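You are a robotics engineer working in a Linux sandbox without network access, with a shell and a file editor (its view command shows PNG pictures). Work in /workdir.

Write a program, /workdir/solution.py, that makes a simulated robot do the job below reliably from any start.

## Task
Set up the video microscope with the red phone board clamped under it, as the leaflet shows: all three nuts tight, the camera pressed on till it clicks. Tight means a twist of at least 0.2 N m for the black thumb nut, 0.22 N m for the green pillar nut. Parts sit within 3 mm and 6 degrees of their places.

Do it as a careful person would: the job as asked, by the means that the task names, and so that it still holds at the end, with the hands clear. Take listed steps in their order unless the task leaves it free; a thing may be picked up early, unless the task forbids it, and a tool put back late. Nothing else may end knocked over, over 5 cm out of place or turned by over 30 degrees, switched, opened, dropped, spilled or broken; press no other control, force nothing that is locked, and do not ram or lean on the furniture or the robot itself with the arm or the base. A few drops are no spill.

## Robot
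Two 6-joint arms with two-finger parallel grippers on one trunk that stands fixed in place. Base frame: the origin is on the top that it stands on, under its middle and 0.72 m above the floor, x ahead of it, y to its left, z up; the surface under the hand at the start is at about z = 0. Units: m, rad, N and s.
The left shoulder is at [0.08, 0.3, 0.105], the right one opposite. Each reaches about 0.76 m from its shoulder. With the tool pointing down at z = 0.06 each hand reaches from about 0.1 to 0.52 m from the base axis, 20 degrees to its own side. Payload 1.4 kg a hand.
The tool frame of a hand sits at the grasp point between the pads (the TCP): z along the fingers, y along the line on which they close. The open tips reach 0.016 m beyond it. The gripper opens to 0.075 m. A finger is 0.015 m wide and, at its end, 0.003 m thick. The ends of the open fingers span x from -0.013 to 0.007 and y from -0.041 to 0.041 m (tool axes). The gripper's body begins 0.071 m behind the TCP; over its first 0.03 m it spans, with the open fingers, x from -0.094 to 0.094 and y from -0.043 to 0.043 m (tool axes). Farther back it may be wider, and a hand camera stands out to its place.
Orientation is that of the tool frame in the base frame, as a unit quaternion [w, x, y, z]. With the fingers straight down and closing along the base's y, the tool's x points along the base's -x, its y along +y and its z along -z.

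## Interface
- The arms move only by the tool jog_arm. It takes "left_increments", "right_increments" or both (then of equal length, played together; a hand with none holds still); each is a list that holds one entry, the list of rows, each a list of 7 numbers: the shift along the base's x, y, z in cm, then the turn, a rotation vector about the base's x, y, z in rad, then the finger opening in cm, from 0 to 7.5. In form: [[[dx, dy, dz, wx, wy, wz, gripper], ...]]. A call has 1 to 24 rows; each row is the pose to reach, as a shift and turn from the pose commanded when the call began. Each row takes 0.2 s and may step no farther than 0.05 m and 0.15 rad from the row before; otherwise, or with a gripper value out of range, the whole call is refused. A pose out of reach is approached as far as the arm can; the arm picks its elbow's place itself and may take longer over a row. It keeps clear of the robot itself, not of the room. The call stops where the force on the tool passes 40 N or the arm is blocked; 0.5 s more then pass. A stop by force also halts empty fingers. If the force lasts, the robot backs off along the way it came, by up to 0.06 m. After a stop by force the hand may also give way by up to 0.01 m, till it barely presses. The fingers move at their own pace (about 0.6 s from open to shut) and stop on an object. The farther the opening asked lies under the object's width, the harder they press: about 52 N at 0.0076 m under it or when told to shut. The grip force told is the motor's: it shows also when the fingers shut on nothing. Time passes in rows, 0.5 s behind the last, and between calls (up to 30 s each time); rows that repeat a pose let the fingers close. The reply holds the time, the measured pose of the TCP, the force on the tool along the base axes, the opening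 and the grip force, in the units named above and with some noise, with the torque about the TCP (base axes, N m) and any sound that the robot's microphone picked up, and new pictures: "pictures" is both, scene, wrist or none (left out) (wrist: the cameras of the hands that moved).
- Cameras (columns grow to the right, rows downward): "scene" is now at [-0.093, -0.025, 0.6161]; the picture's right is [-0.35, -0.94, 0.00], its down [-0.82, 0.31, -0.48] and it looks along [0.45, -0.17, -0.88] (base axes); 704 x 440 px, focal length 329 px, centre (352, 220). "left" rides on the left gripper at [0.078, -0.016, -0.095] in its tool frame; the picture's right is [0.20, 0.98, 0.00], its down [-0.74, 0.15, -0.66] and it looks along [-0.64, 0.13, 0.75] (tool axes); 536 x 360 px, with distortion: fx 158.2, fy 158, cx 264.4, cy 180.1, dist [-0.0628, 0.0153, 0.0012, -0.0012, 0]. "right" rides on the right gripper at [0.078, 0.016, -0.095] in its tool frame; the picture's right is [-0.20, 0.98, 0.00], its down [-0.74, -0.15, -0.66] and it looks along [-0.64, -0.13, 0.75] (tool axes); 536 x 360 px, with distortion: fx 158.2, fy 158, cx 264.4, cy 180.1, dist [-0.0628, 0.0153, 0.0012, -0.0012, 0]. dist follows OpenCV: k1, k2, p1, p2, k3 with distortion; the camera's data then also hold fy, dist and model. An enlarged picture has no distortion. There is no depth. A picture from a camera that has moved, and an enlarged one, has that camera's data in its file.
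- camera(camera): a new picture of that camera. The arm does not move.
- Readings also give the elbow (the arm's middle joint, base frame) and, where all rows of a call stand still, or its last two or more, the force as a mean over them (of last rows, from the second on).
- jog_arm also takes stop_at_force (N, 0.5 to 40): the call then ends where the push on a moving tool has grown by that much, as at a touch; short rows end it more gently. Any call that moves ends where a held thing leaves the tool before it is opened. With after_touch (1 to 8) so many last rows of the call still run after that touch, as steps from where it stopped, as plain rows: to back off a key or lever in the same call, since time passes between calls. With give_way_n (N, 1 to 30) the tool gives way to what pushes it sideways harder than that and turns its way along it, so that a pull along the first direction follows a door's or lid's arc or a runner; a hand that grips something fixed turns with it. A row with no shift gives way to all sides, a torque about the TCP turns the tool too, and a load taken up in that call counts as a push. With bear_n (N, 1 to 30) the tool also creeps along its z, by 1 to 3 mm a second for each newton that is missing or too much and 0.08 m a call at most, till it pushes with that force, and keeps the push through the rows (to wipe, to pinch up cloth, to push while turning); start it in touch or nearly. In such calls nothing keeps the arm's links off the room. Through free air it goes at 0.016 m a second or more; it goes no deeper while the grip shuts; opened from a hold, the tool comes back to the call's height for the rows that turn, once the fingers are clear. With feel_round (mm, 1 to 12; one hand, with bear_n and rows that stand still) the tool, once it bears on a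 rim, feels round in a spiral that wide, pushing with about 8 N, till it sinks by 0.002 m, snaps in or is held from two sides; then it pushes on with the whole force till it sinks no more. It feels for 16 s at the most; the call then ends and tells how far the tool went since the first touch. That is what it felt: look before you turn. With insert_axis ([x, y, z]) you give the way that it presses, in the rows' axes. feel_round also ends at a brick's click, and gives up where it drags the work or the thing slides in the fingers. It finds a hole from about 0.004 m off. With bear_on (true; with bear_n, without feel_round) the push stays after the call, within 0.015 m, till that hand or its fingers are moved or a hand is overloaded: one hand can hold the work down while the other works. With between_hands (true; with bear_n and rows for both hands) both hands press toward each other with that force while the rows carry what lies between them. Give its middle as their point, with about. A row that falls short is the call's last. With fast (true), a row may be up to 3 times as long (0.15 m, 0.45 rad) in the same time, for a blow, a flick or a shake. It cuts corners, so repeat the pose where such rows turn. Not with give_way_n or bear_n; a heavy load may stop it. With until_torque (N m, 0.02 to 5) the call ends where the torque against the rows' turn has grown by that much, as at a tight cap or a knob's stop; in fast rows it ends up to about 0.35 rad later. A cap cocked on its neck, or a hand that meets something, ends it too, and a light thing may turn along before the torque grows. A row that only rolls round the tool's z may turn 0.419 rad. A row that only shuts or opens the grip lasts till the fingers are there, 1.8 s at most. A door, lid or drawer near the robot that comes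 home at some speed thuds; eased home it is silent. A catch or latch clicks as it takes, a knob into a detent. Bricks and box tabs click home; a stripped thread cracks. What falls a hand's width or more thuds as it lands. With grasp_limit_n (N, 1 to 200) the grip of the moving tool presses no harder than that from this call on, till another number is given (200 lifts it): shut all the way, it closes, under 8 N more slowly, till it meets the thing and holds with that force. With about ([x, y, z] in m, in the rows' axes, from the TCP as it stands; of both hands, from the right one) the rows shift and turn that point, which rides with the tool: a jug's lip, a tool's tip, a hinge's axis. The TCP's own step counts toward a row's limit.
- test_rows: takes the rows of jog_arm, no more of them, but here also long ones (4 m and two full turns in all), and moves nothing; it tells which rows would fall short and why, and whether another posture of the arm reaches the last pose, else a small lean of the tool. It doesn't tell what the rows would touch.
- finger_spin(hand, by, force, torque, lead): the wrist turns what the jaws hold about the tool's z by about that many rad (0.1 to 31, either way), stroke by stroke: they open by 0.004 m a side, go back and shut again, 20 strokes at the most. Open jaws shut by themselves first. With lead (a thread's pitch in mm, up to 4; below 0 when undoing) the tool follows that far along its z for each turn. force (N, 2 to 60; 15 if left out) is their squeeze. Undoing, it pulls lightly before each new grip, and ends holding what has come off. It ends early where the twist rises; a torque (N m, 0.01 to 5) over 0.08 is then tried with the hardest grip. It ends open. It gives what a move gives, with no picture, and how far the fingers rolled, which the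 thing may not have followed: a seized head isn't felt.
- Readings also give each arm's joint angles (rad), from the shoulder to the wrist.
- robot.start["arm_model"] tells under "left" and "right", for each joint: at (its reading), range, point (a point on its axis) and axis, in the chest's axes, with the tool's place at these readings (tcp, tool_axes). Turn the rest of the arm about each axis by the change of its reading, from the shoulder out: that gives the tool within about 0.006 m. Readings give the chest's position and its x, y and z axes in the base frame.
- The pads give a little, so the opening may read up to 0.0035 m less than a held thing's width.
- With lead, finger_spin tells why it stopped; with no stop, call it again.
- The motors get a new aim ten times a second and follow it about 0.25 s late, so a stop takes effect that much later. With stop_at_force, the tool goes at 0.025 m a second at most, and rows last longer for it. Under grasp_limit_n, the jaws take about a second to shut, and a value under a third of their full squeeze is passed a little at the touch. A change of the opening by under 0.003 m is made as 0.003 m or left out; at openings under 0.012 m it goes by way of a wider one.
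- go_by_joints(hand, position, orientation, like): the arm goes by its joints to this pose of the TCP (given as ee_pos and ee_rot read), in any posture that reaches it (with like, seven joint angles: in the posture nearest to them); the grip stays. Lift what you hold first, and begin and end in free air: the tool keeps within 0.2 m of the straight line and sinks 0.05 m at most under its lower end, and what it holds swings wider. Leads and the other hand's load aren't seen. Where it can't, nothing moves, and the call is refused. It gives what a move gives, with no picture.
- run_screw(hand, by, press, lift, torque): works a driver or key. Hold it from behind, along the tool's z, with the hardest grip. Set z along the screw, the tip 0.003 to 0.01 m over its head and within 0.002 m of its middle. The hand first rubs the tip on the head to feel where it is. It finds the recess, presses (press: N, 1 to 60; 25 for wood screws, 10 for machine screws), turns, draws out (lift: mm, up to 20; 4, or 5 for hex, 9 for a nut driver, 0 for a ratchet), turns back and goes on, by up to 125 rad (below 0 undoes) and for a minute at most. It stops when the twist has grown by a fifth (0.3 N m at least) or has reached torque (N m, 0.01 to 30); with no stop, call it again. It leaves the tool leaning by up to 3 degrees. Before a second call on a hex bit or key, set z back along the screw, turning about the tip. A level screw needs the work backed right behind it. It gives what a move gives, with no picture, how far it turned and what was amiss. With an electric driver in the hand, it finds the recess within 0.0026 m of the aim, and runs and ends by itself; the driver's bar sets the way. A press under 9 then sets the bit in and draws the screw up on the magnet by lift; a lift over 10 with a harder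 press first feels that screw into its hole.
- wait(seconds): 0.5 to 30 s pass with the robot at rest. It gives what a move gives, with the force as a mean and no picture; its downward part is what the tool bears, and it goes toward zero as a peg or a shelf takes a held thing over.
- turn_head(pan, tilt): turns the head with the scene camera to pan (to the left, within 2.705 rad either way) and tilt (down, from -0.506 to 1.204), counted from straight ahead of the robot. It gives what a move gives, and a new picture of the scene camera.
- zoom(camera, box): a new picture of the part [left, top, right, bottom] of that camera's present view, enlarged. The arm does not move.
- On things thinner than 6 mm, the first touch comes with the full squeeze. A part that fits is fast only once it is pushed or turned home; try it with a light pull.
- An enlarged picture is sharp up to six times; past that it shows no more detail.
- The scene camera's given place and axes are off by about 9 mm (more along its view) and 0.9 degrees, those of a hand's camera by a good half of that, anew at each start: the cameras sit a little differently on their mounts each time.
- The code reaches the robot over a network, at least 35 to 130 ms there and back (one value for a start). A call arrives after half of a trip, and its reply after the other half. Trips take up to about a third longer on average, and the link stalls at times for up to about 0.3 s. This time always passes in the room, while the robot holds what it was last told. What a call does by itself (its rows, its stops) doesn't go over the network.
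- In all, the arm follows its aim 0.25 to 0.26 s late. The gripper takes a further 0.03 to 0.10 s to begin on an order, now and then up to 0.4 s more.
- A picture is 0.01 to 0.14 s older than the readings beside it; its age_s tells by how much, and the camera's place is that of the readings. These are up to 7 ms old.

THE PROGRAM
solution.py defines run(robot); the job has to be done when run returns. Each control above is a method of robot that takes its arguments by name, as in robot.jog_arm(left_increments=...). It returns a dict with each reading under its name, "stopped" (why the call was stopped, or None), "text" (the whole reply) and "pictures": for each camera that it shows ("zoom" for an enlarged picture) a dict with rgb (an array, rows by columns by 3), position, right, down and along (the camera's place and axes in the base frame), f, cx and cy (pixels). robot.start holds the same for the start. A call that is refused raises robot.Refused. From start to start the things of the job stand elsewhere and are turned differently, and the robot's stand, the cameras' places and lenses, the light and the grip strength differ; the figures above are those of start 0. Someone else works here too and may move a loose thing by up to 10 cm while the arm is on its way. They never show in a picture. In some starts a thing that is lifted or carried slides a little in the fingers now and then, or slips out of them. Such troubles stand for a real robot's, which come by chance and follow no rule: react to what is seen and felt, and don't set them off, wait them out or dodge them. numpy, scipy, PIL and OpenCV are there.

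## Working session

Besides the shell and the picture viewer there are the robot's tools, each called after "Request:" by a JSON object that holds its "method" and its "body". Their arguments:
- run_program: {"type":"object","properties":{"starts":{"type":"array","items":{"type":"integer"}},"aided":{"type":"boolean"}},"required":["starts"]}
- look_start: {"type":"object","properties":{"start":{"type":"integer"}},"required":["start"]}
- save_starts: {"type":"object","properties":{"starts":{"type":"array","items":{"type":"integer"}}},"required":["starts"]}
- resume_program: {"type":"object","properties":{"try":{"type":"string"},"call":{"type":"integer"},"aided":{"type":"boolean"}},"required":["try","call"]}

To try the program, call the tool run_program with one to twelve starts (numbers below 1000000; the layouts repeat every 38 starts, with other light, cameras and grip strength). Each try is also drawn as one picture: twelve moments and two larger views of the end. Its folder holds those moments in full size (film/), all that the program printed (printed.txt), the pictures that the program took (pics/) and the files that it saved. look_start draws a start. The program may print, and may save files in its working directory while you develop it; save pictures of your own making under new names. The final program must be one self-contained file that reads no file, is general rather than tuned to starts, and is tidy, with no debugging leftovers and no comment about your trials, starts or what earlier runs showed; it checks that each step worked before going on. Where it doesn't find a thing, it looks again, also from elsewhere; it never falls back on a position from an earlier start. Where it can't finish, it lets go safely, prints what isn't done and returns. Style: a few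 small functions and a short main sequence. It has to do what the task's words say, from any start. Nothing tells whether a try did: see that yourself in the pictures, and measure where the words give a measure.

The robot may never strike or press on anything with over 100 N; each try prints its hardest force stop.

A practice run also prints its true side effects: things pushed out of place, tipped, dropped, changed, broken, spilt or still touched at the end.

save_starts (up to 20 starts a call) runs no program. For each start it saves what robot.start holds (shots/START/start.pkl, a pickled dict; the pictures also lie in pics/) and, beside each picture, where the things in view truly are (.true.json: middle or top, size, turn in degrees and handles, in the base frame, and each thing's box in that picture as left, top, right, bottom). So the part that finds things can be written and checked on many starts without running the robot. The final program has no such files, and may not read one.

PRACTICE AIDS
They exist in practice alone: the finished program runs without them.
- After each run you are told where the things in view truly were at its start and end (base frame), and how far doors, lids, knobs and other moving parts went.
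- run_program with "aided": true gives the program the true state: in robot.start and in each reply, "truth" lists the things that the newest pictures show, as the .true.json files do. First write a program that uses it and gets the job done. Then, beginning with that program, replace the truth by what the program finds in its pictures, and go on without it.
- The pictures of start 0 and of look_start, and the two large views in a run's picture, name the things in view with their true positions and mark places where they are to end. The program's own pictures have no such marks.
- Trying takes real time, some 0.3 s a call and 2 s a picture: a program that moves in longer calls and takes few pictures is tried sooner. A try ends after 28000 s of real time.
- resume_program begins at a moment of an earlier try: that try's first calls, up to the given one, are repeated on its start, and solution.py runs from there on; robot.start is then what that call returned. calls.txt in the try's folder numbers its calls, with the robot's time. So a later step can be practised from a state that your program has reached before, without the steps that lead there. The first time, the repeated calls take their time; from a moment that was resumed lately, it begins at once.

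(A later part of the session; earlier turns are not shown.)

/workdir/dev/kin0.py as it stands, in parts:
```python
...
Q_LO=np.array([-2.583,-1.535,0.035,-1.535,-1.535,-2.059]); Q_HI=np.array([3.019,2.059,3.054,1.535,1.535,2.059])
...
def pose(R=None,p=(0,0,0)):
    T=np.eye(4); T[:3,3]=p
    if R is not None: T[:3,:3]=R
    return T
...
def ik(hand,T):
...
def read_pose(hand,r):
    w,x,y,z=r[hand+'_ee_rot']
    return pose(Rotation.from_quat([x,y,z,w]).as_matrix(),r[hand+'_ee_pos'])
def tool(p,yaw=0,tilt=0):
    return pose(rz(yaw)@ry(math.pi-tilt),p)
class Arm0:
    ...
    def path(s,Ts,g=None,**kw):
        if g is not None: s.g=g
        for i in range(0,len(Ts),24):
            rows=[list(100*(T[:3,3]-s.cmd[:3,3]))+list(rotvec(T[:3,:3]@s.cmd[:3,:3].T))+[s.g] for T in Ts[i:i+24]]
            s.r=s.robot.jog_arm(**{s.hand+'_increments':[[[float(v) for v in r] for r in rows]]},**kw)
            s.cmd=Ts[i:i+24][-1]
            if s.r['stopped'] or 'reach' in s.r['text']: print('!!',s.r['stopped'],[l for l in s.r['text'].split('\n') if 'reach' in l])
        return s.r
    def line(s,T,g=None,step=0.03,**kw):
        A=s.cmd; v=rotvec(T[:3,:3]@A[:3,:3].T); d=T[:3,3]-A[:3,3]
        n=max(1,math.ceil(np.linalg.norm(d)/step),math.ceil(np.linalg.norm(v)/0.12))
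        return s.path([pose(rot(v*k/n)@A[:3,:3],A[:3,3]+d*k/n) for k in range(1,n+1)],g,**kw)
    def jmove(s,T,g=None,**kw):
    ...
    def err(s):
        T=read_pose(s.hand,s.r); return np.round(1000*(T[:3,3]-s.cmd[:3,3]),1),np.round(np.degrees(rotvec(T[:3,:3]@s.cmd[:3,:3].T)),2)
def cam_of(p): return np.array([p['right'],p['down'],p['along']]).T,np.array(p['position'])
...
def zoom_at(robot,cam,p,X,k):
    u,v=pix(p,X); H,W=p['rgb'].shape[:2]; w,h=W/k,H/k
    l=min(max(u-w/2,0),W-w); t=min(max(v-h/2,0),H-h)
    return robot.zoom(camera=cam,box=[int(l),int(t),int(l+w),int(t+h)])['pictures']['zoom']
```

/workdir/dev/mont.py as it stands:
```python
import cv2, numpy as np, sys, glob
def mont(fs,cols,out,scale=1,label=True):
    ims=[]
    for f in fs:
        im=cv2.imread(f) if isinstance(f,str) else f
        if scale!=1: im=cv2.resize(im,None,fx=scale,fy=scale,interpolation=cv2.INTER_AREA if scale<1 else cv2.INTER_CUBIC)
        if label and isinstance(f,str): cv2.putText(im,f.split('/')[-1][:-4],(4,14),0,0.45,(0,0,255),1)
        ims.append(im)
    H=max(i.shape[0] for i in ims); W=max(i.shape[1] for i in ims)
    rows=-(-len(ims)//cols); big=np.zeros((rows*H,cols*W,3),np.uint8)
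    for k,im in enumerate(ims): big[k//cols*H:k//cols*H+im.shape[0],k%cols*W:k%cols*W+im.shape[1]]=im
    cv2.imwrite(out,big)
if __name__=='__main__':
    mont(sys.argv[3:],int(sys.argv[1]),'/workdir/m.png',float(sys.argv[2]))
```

View /workdir/m1.png

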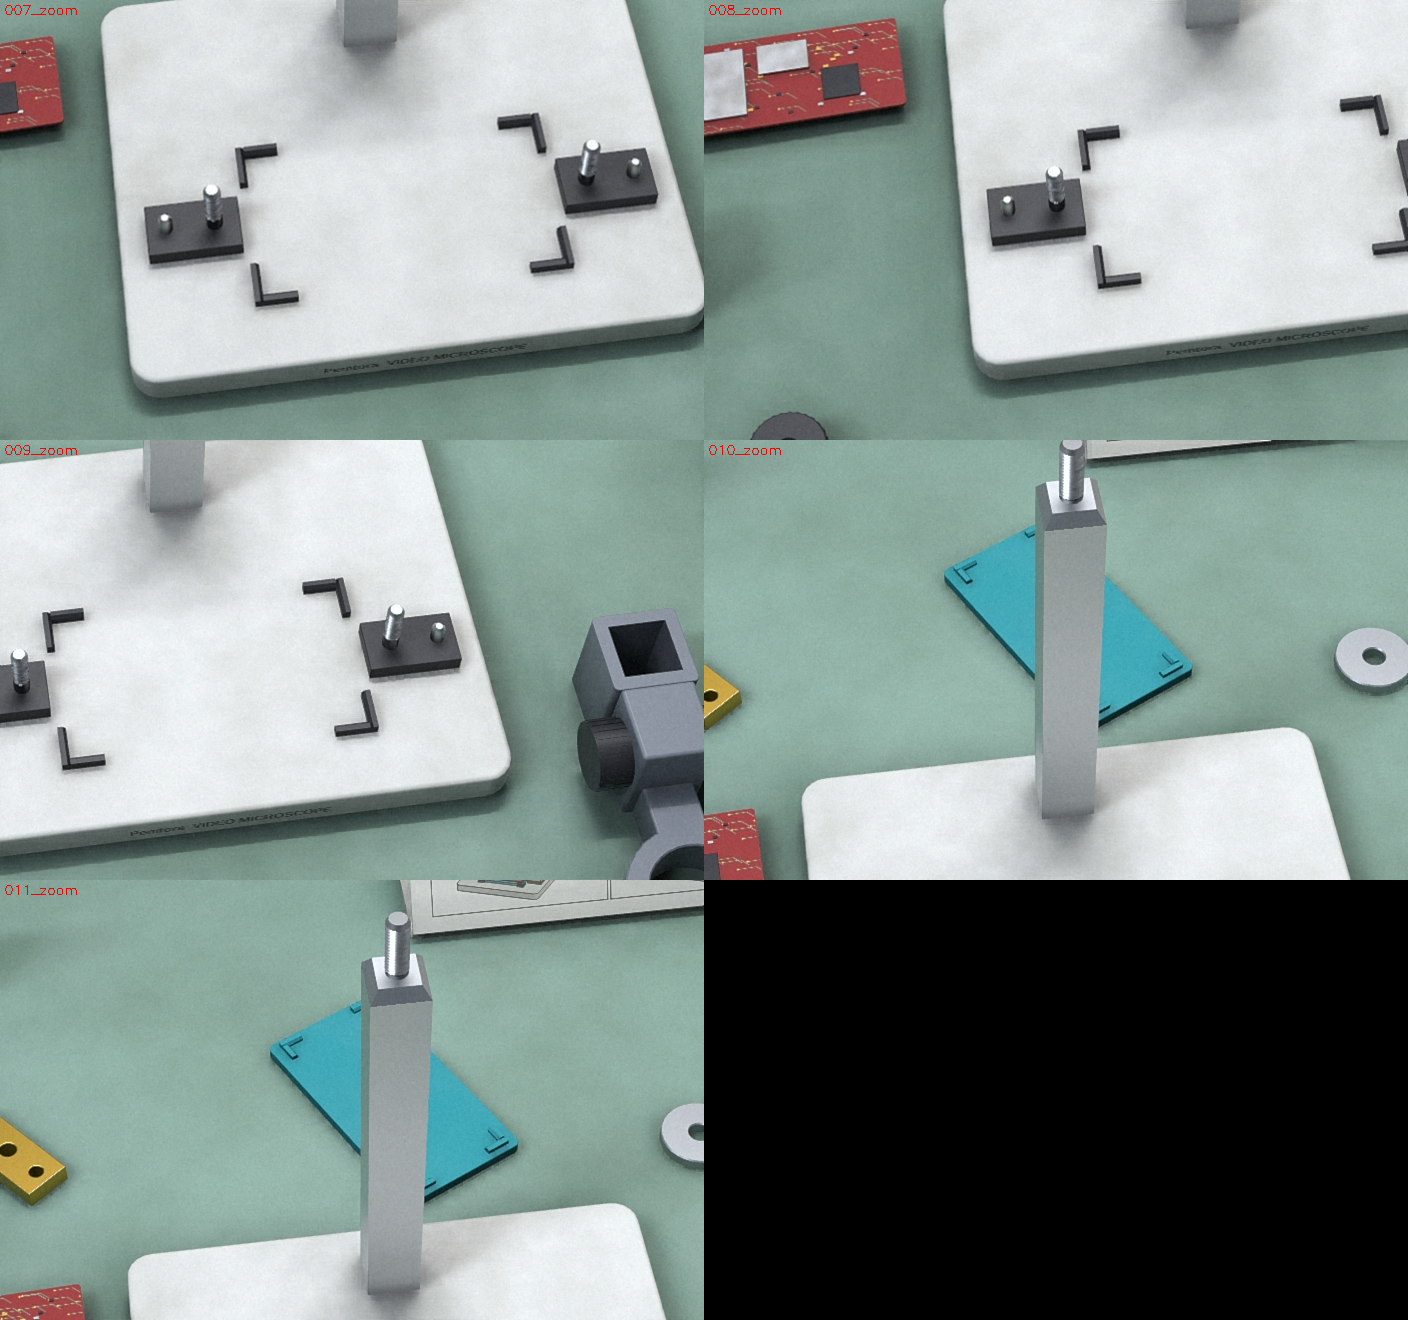

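View /workdir/m2.png

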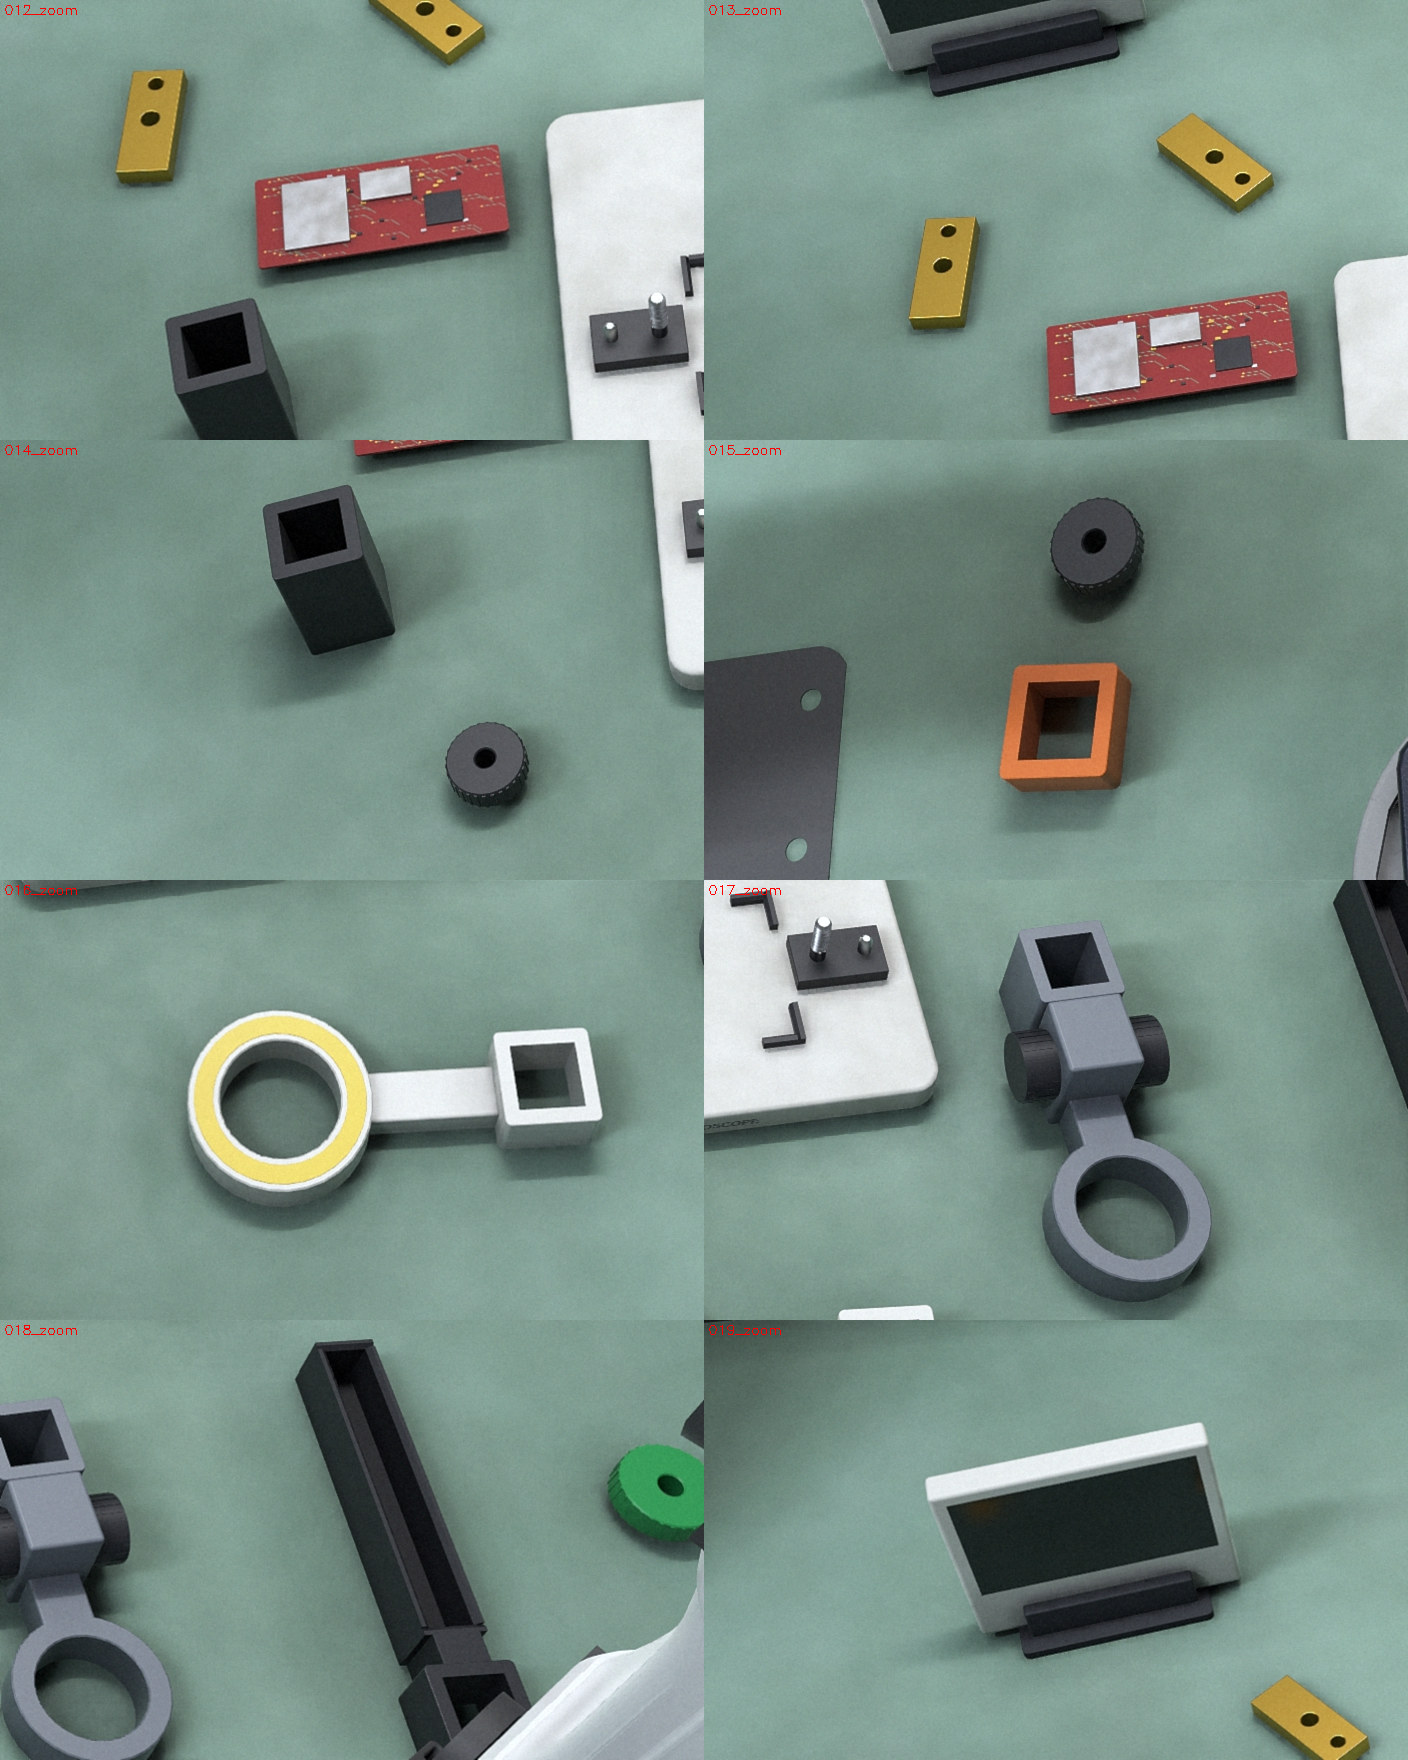

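View /workdir/m.png

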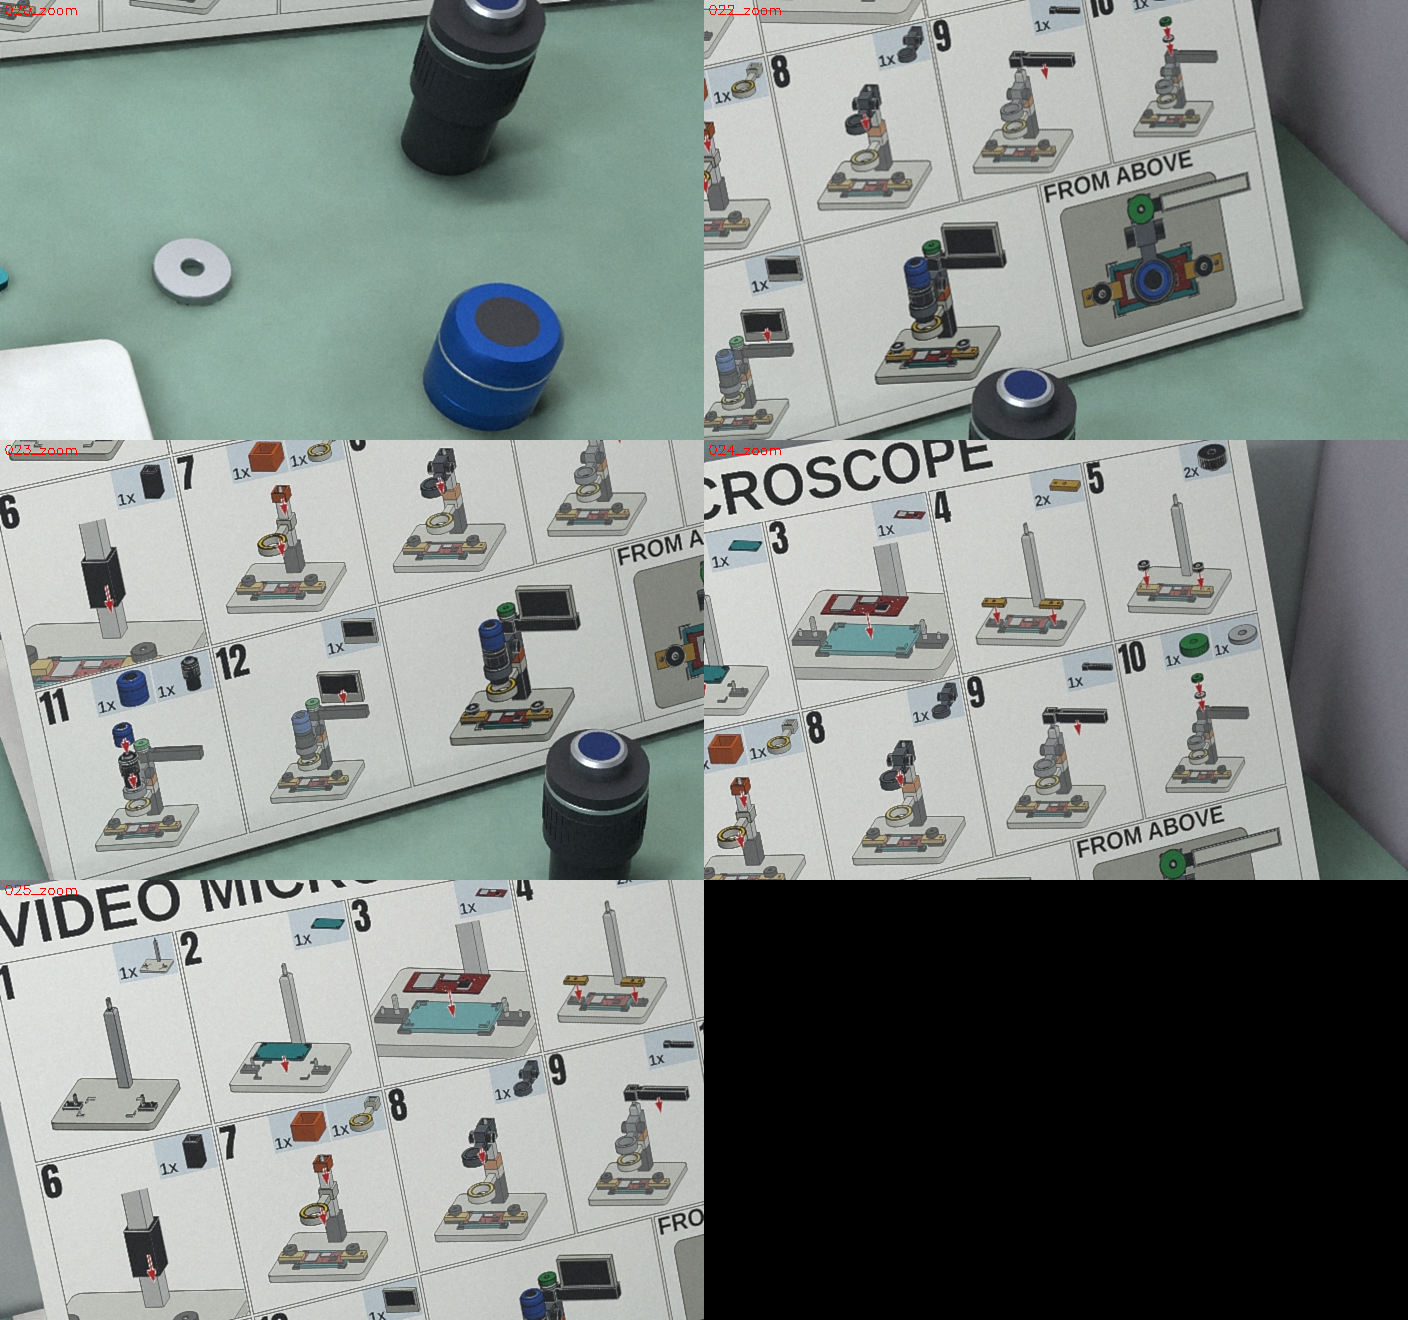

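```bash
cd /workdir
cat dev/kin0.py > solution.py; cat >> solution.py <<'EOF'
def run(robot):
    R=Arm0(robot,'right'); L=Arm0(robot,'left')
    R.jmove(tool([0.40,-0.3,0.25],0,0.6))
    R.jmove(tool([0.29,-0.12,0.24],0.4,0.5))
    R.jmove(tool([0.24,-0.10,0.12],0.0,0.0))
    for g in (7.5,4,2.0,0):
        R.path([R.cmd]*4,g); print(R.r['right_width'],R.err())
        p=robot.camera(camera='right')['pictures']['right']
        z=robot.zoom(camera='right',box=[180,110,358,230])['pictures']['zoom']
        print({k:v for k,v in z.items() if k!='rgb'},z['rgb'].shape)
    R.path([R.cmd]*4,4)
    r=robot.turn_head(pan=-0.15,tilt=0.95); p=r['pictures']['scene']
    zoom_at(robot,'scene',p,[0.24,-0.10,0.16],3)
    L.jmove(tool([0.26,0.12,0.10],-1.3,0.6))
    p=robot.camera(camera='left')['pictures']['left']
    zoom_at(robot,'left',p,[0.24,-0.10,0.16],3)
    zoom_at(robot,'left',p,[0.24,-0.10,0.13],6)
EOF
```

```text
(no output)
```

Request:
{"method": "run_program", "body": {"starts": [0], "aided": true}}

```text
start 0: the program ran to its end; ended at 19 s after 22 calls; force stops 0; side effects: none; picture: runs/006_start0/film.png
truly, at the start (base frame, m): teal board cradle middle [0.459, -0.101, 0.004], turned -153.0 degrees; red phone board middle [0.354, 0.078, 0.01], turned -87.0 degrees; gold board clamp middle [0.449, 0.059, 0.004], turned -140.0 degrees; gold board clamp middle [0.407, 0.166, 0.004], turned -5.0 degrees; long black spacer middle [0.272, 0.127, 0.028], turned 99.0 degrees; short orange spacer middle [0.06, 0.132, 0.01], turned -96.0 degrees; white ring lamp middle [0.134, -0.095, 0.011], turned 176.0 degrees; grey focus arm middle [0.205, -0.234, 0.02], turned -90.0 degrees; black zoom lens middle [0.475, -0.346, 0.043], turned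 -148.0 degrees; black monitor bracket middle [0.207, -0.359, 0.012], turned -4.0 degrees; thick silver washer middle [0.421, -0.223, 0.003], turned 121.0 degrees; small white monitor middle [0.532, 0.14, 0.043], turned -81.0 degrees; black thumb nut middle [0.202, 0.078, 0.008], turned -40.0 degrees; black thumb nut middle [0.11, 0.125, 0.008], turned 57.0 degrees; blue microscope camera middle [0.35, -0.321, 0.02], turned -67.0 degrees; red thumb nut middle [0.39, 0.345, 0.008], turned -90.0 degrees
truly, at the end (base frame, m): teal board cradle middle [0.459, -0.101, 0.004], turned -153.0 degrees; red phone board middle [0.354, 0.078, 0.01], turned -87.0 degrees; gold board clamp middle [0.449, 0.059, 0.004], turned -140.0 degrees; gold board clamp middle [0.407, 0.166, 0.004], turned -5.0 degrees; long black spacer middle [0.272, 0.127, 0.028], turned 99.0 degrees; short orange spacer middle [0.06, 0.132, 0.01], turned -96.0 degrees; white ring lamp middle [0.134, -0.095, 0.011], turned 176.0 degrees; grey focus arm middle [0.205, -0.234, 0.02], turned -90.0 degrees; black zoom lens middle [0.475, -0.346, 0.043], turned -148.0 degrees; black monitor bracket middle [0.207, -0.359, 0.012], turned -4.0 degrees; thick silver washer middle [0.421, -0.223, 0.003], turned 121.0 degrees; small white monitor middle [0.532, 0.14, 0.043], turned -81.0 degrees; black thumb nut middle [0.202, 0.078, 0.008], turned -40.0 degrees; black thumb nut middle [0.11, 0.125, 0.008], turned 57.0 degrees; blue microscope camera middle [0.35, -0.321, 0.02], turned -67.0 degrees; green pillar nut middle [0.217, -0.459, 0.008], turned 144.0 degrees
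0.075 (array([ 2.8, -0.7,  2.3]), array([ 0.11, -0.57,  0.  ]))
{'position': array([ 0.1645, -0.0854,  0.2168]), 'right': array([0.201 , 0.9796, 0.0038]), 'down': array([ 0.7317, -0.1527,  0.6642]), 'along': array([ 0.6513, -0.1308, -0.7475]), 'f': 455.7, 'cx': 253.1, 'cy': 209.5, 'age_s': 0.091} (357, 536, 3)
0.04 (array([ 2.5, -0.1,  1.3]), array([-0.11, -0.34,  0.11]))
{'position': array([ 0.1643, -0.085 ,  0.2157]), 'right': array([1.999e-01, 9.798e-01, 2.000e-04]), 'down': array([ 0.734 , -0.1498,  0.6623]), 'along': array([ 0.649 , -0.1322, -0.7492]), 'f': 455.7, 'cx': 253.1, 'cy': 209.5, 'age_s': 0.096} (357, 536, 3)
0.02 (array([2.2, 0.1, 1.2]), array([ 0.11, -0.34,  0.11]))
{'position': array([ 0.1643, -0.085 ,  0.2159]), 'right': array([0.2002, 0.9798, 0.0019]), 'down': array([ 0.7354, -0.1515,  0.6606]), 'along': array([ 0.6475, -0.1308, -0.7507]), 'f': 455.7, 'cx': 253.1, 'cy': 209.5, 'age_s': 0.081} (357, 536, 3)
0.0 (array([ 0.8, -0.9,  0.3]), array([-0.23,  0.11,  0.11]))
{'position': array([ 0.1636, -0.0855,  0.2155]), 'right': array([ 0.2003,  0.9797, -0.0033]), 'down': array([ 0.7395, -0.1489,  0.6566]), 'along': array([ 0.6427, -0.134 , -0.7543]), 'f': 455.7, 'cx': 253.1, 'cy': 209.5, 'age_s': 0.087} (357, 536, 3)
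```

```bash
cd /workdir/runs/006_start0/pics; ls *.png | tr '\n' ' '; python3 /workdir/dev/mont.py 3 1 005_right.png 006_zoom.png 009_zoom.png 012_zoom.png 015_zoom.png 020_left.png 021_zoom.png 022_zoom.png; python3 /workdir/dev/mont.py 3 1 $(ls *.png | grep -v 000_ | grep -v scene | sed -n '1p;2p;4p;6p;8p;10p;11p;12p')
```

```text
000_left.png 000_right.png 000_scene.png 006_right.png 007_zoom.png 009_right.png 010_zoom.png 012_right.png 014_zoom.png 016_right.png 017_zoom.png 019_scene.png 020_zoom.png 022_left.png 023_zoom.png 024_zoom.png [ WARN:0@0.011] global loadsave.cpp:275 findDecoder imread_('005_right.png'): can't open/read file: check file path/integrity
[ WARN:0@0.012] global loadsave.cpp:275 findDecoder imread_('006_zoom.png'): can't open/read file: check file path/integrity
[ WARN:0@0.012] global loadsave.cpp:275 findDecoder imread_('009_zoom.png'): can't open/read file: check file path/integrity
[ WARN:0@0.012] global loadsave.cpp:275 findDecoder imread_('012_zoom.png'): can't open/read file: check file path/integrity
[ WARN:0@0.012] global loadsave.cpp:275 findDecoder imread_('015_zoom.png'): can't open/read file: check file path/integrity
[ WARN:0@0.012] global loadsave.cpp:275 findDecoder imread_('020_left.png'): can't open/read file: check file path/integrity
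[ WARN:0@0.012] global loadsave.cpp:275 findDecoder imread_('021_zoom.png'): can't open/read file: check file path/integrity
[ WARN:0@0.012] global loadsave.cpp:275 findDecoder imread_('022_zoom.png'): can't open/read file: check file path/integrity
Traceback (most recent call last):
  File "/workdir/dev/mont.py", line 14, in <module>
    mont(sys.argv[3:],int(sys.argv[1]),'/workdir/m.png',float(sys.argv[2]))
    ~~~~^^^^^^^^^^^^^^^^^^^^^^^^^^^^^^^^^^^^^^^^^^^^^^^^^^^^^^^^^^^^^^^^^^^
  File "/workdir/dev/mont.py", line 9, in mont
    H=max(i.shape[0] for i in ims); W=max(i.shape[1] for i in ims)
  File "/workdir/dev/mont.py", line 9, in <genexpr>
    H=max(i.shape[0] for i in ims); W=max(i.shape[1] for i in ims)
          ^^^^^^^
AttributeError: 'NoneType' object has no attribute 'shape'
```

View /workdir/m.png

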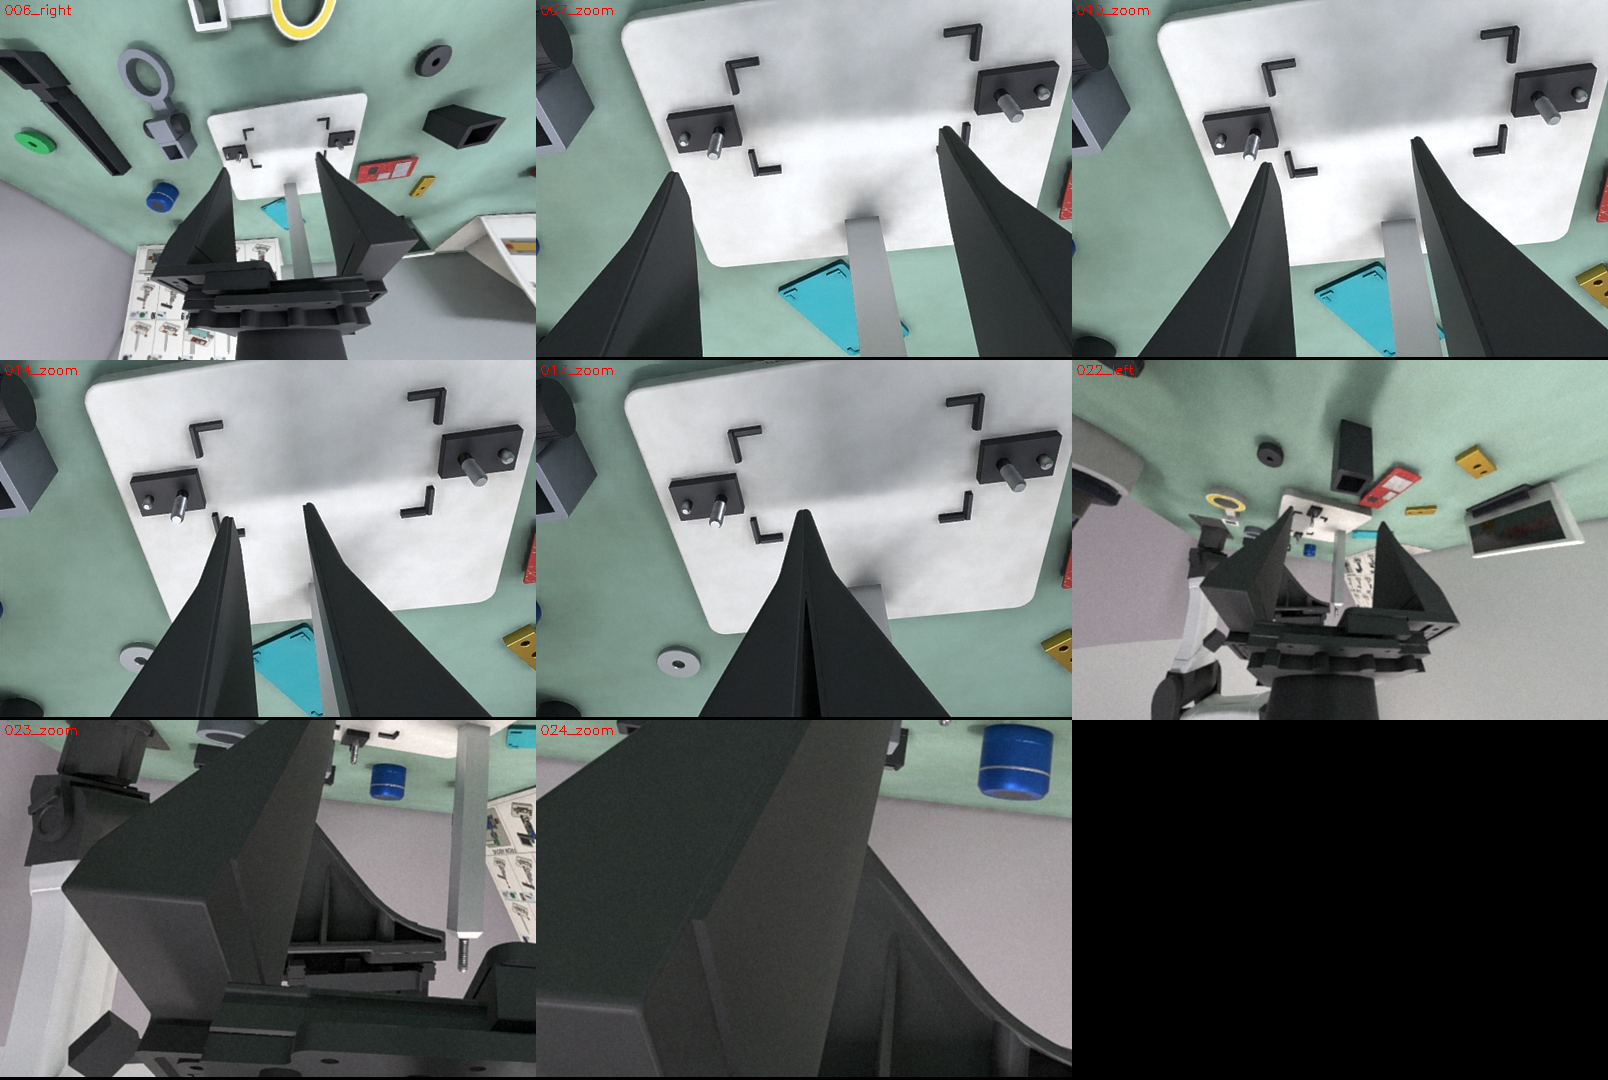

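```bash
cd /workdir; cat dev/kin0.py > solution.py; cat >> solution.py <<'EOF'
import pickle
def run(robot):
    R=Arm0(robot,'right'); L=Arm0(robot,'left')
    L.jmove(tool([0.40,0.33,0.25],0,0.6))
    R.jmove(tool([0.40,-0.3,0.25],0,0.6))
    r=robot.turn_head(pan=-0.15,tilt=0.75); p=r['pictures']['scene']
    c=np.array(p['position']); X=np.array([0.22,0.0,0.33]); v=(X-c)/np.linalg.norm(X-c)
    z=np.array([0.1,1,0.0]); z-=v*(z@v); z/=np.linalg.norm(z)
    out=[]
    for y,g in ((v,0),(np.cross(z,v),0),(np.cross(z,v),7.5),(np.cross(z,v),3)):
        for sg in (1,-1):
            T=pose(np.array([np.cross(sg*y,z),sg*y,z]).T,X); q=ik('right',T); print(q)
            if (q>Q_LO).all() and (q<Q_HI).all(): break
        R.jmove(T,g); R.path([T]*4)
        a=zoom_at(robot,'scene',p,X-0.1*z,1.7); b=zoom_at(robot,'scene',p,X-0.03*z,4)
        out.append((read_pose('right',R.r),a,b))
    pickle.dump(out,open('grip.pkl','wb'))
EOF
```

```text
(no output)
```

Request:
{"method": "run_program", "body": {"starts": [0], "aided": true}}

```text
start 0: the program ran to its end; ended at 20 s after 19 calls; force stops 0; side effects: none; picture: runs/007_start0/film.png
truly, at the start (base frame, m): teal board cradle middle [0.459, -0.101, 0.004], turned -153.0 degrees; red phone board middle [0.354, 0.078, 0.01], turned -87.0 degrees; gold board clamp middle [0.449, 0.059, 0.004], turned -140.0 degrees; gold board clamp middle [0.407, 0.166, 0.004], turned -5.0 degrees; long black spacer middle [0.272, 0.127, 0.028], turned 99.0 degrees; short orange spacer middle [0.06, 0.132, 0.01], turned -96.0 degrees; white ring lamp middle [0.134, -0.095, 0.011], turned 176.0 degrees; grey focus arm middle [0.205, -0.234, 0.02], turned -90.0 degrees; black zoom lens middle [0.475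, -0.346, 0.043], turned -148.0 degrees; black monitor bracket middle [0.207, -0.359, 0.012], turned -4.0 degrees; thick silver washer middle [0.421, -0.223, 0.003], turned 121.0 degrees; small white monitor middle [0.532, 0.14, 0.043], turned -81.0 degrees; black thumb nut middle [0.202, 0.078, 0.008], turned -40.0 degrees; black thumb nut middle [0.11, 0.125, 0.008], turned 57.0 degrees; blue microscope camera middle [0.35, -0.321, 0.02], turned -67.0 degrees; red thumb nut middle [0.39, 0.345, 0.008], turned -90.0 degrees
truly, at the end (base frame, m): teal board cradle middle [0.459, -0.101, 0.004], turned -153.0 degrees; red phone board middle [0.354, 0.078, 0.01], turned -87.0 degrees; gold board clamp middle [0.449, 0.059, 0.004], turned -140.0 degrees; gold board clamp middle [0.407, 0.166, 0.004], turned -5.0 degrees; long black spacer middle [0.272, 0.127, 0.028], turned 99.0 degrees; white ring lamp middle [0.134, -0.095, 0.011], turned 176.0 degrees; grey focus arm middle [0.205, -0.234, 0.02], turned -90.0 degrees; black monitor bracket middle [0.207, -0.359, 0.012], turned -4.0 degrees; thick silver washer middle [0.421, -0.223, 0.003], turned 121.0 degrees; small white monitor middle [0.532, 0.14, 0.043], turned -81.0 degrees; black thumb nut middle [0.202, 0.078, 0.008], turned -40.0 degrees; black thumb nut middle [0.11, 0.125, 0.008], turned 57.0 degrees; blue microscope camera middle [0.35, -0.321, 0.02], turned -67.0 degrees; green pillar nut middle [0.217, -0.459, 0.008], turned 144.0 degrees; red thumb nut middle [0.39, 0.345, 0.008], turned -90.0 degrees; red thumb nut middle [0.39, 0.41, 0.008], turned -90.0 degrees
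[ 0.84331134 -0.64841791  2.59675023 -0.47335274 -0.69318258 -2.2534096 ]
[ 0.61117319 -0.46051442  2.28392838 -0.37503466 -0.92397261  0.92471254]
[ 0.81636317 -0.6600656   2.35508788 -0.22226907 -0.72000428 -0.67918441]
[ 0.81636317 -0.6600656   2.35508788 -0.22226907 -0.72000428 -0.67918441]
[ 0.81636317 -0.6600656   2.35508788 -0.22226907 -0.72000428 -0.67918441]
```

```bash
cd /workdir; python3 - <<'EOF'
import sys; sys.path.insert(0,'dev')
from kin0 import *; from mont import mont
import pickle, cv2
out=pickle.load(open('grip.pkl','rb'))
def rect(p,T,ax,zr,ar,s,off=0):
    zs=np.arange(zr[0],zr[1],s); As=np.arange(ar[0],ar[1],s)
    Z,A=np.meshgrid(zs,As); P=np.zeros(Z.shape+(3,)); P[...,2]=Z; P[...,ax]=A; P[...,1-ax]=off
    W=P/1000@T[:3,:3].T+T[:3,3]; R,c=cam_of(p); v=(W-c)@R
    im=cv2.remap(p['rgb'][:,:,::-1].copy(),(p['f']*v[...,0]/v[...,2]+p['cx']).astype('f4'),(p['f']*v[...,1]/v[...,2]+p['cy']).astype('f4'),cv2.INTER_CUBIC)
    im=(255*(im/255.)**0.6).astype('u1')
    st=20 if s>0.3 else 10
    for z in range(-400,100,st):
        x=int((z-zr[0])/s); cv2.line(im,(x,0),(x,8),(0,0,255)); cv2.putText(im,str(z),(x-12,20),0,0.33,(0,0,255))
        for a in range(-200,200,st): cv2.circle(im,(x,int((a-ar[0])/s)),1,(0,255,255),-1)
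    for a in range(-200,200,st): cv2.putText(im,str(a),(0,int((a-ar[0])/s)+3),0,0.33,(0,0,255))
    return im
ims=[rect(out[0][1],out[0][0],0,(-290,40),(-110,90),0.45),rect(out[0][2],out[0][0],0,(-110,35),(-55,35),0.2),
rect(out[2][1],out[2][0],1,(-290,40),(-100,100),0.45),rect(out[1][2],out[1][0],1,(-110,35),(-45,45),0.2)]
mont(ims,2,'m.png')
EOF
```

```text
Traceback (most recent call last):
  File "<stdin>", line 4, in <module>
FileNotFoundError: [Errno 2] No such file or directory: 'grip.pkl'
```

View /workdir/m.png

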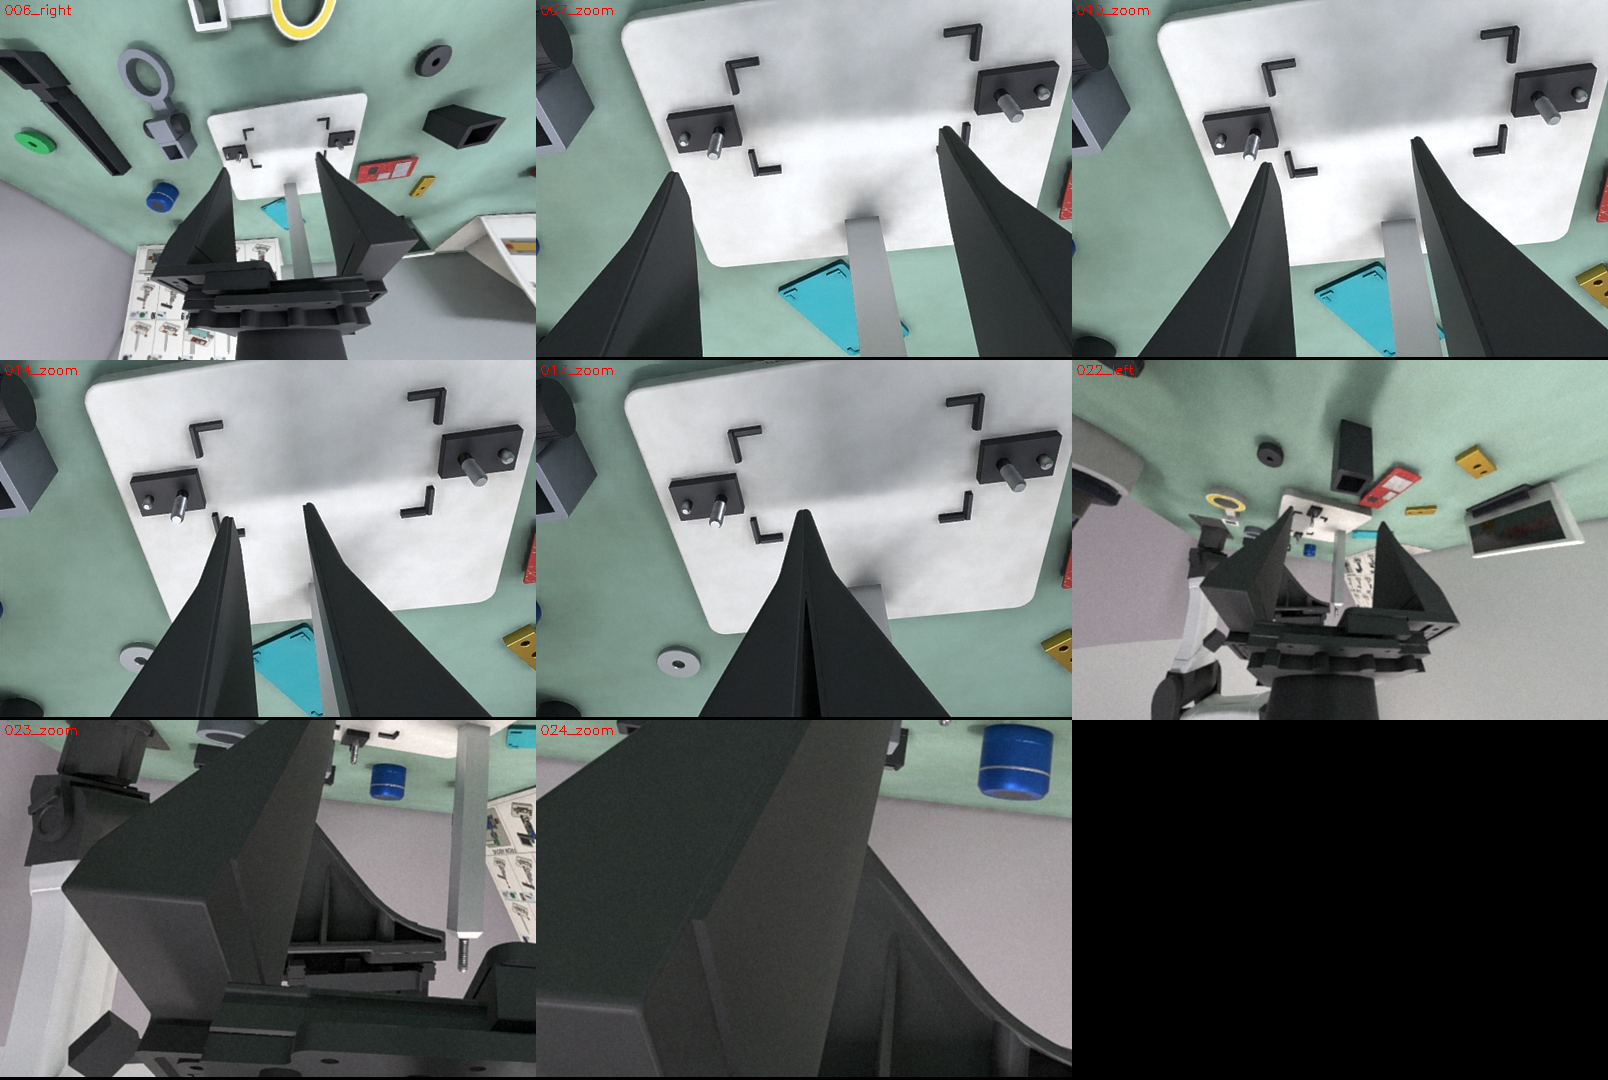

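```bash
cd /workdir; ls runs/007_start0; rm m.png; python3 - <<'EOF'
import sys; sys.path.insert(0,'dev')
from kin0 import *; from mont import mont
import pickle, cv2
out=pickle.load(open('runs/007_start0/grip.pkl','rb'))
def rect(p,T,ax,zr,ar,s,off=0):
    zs=np.arange(zr[0],zr[1],s); As=np.arange(ar[0],ar[1],s)
    Z,A=np.meshgrid(zs,As); P=np.zeros(Z.shape+(3,)); P[...,2]=Z; P[...,ax]=A; P[...,1-ax]=off
    W=P/1000@T[:3,:3].T+T[:3,3]; R,c=cam_of(p); v=(W-c)@R
    im=cv2.remap(p['rgb'][:,:,::-1].copy(),(p['f']*v[...,0]/v[...,2]+p['cx']).astype('f4'),(p['f']*v[...,1]/v[...,2]+p['cy']).astype('f4'),cv2.INTER_CUBIC)
    im=(255*(im/255.)**0.6).astype('u1')
    st=20 if s>0.3 else 10
    for z in range(-400,100,st):
        x=int((z-zr[0])/s); cv2.line(im,(x,0),(x,8),(0,0,255)); cv2.putText(im,str(z),(x-12,20),0,0.33,(0,0,255))
        for a in range(-200,200,st): cv2.circle(im,(x,int((a-ar[0])/s)),1,(0,255,255),-1)
    for a in range(-200,200,st): cv2.putText(im,str(a),(0,int((a-ar[0])/s)+3),0,0.33,(0,0,255))
    return im
ims=[rect(out[0][1],out[0][0],0,(-290,40),(-150,70),0.45),rect(out[0][2],out[0][0],0,(-110,35),(-65,35),0.2),
rect(out[2][1],out[2][0],1,(-290,40),(-100,100),0.45),rect(out[1][2],out[1][0],1,(-110,35),(-45,45),0.2)]
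mont(ims,2,'m.png')
EOF
```

```text
calls.txt
film
film.png
grip.pkl
pics
printed.txt
solution.py
```

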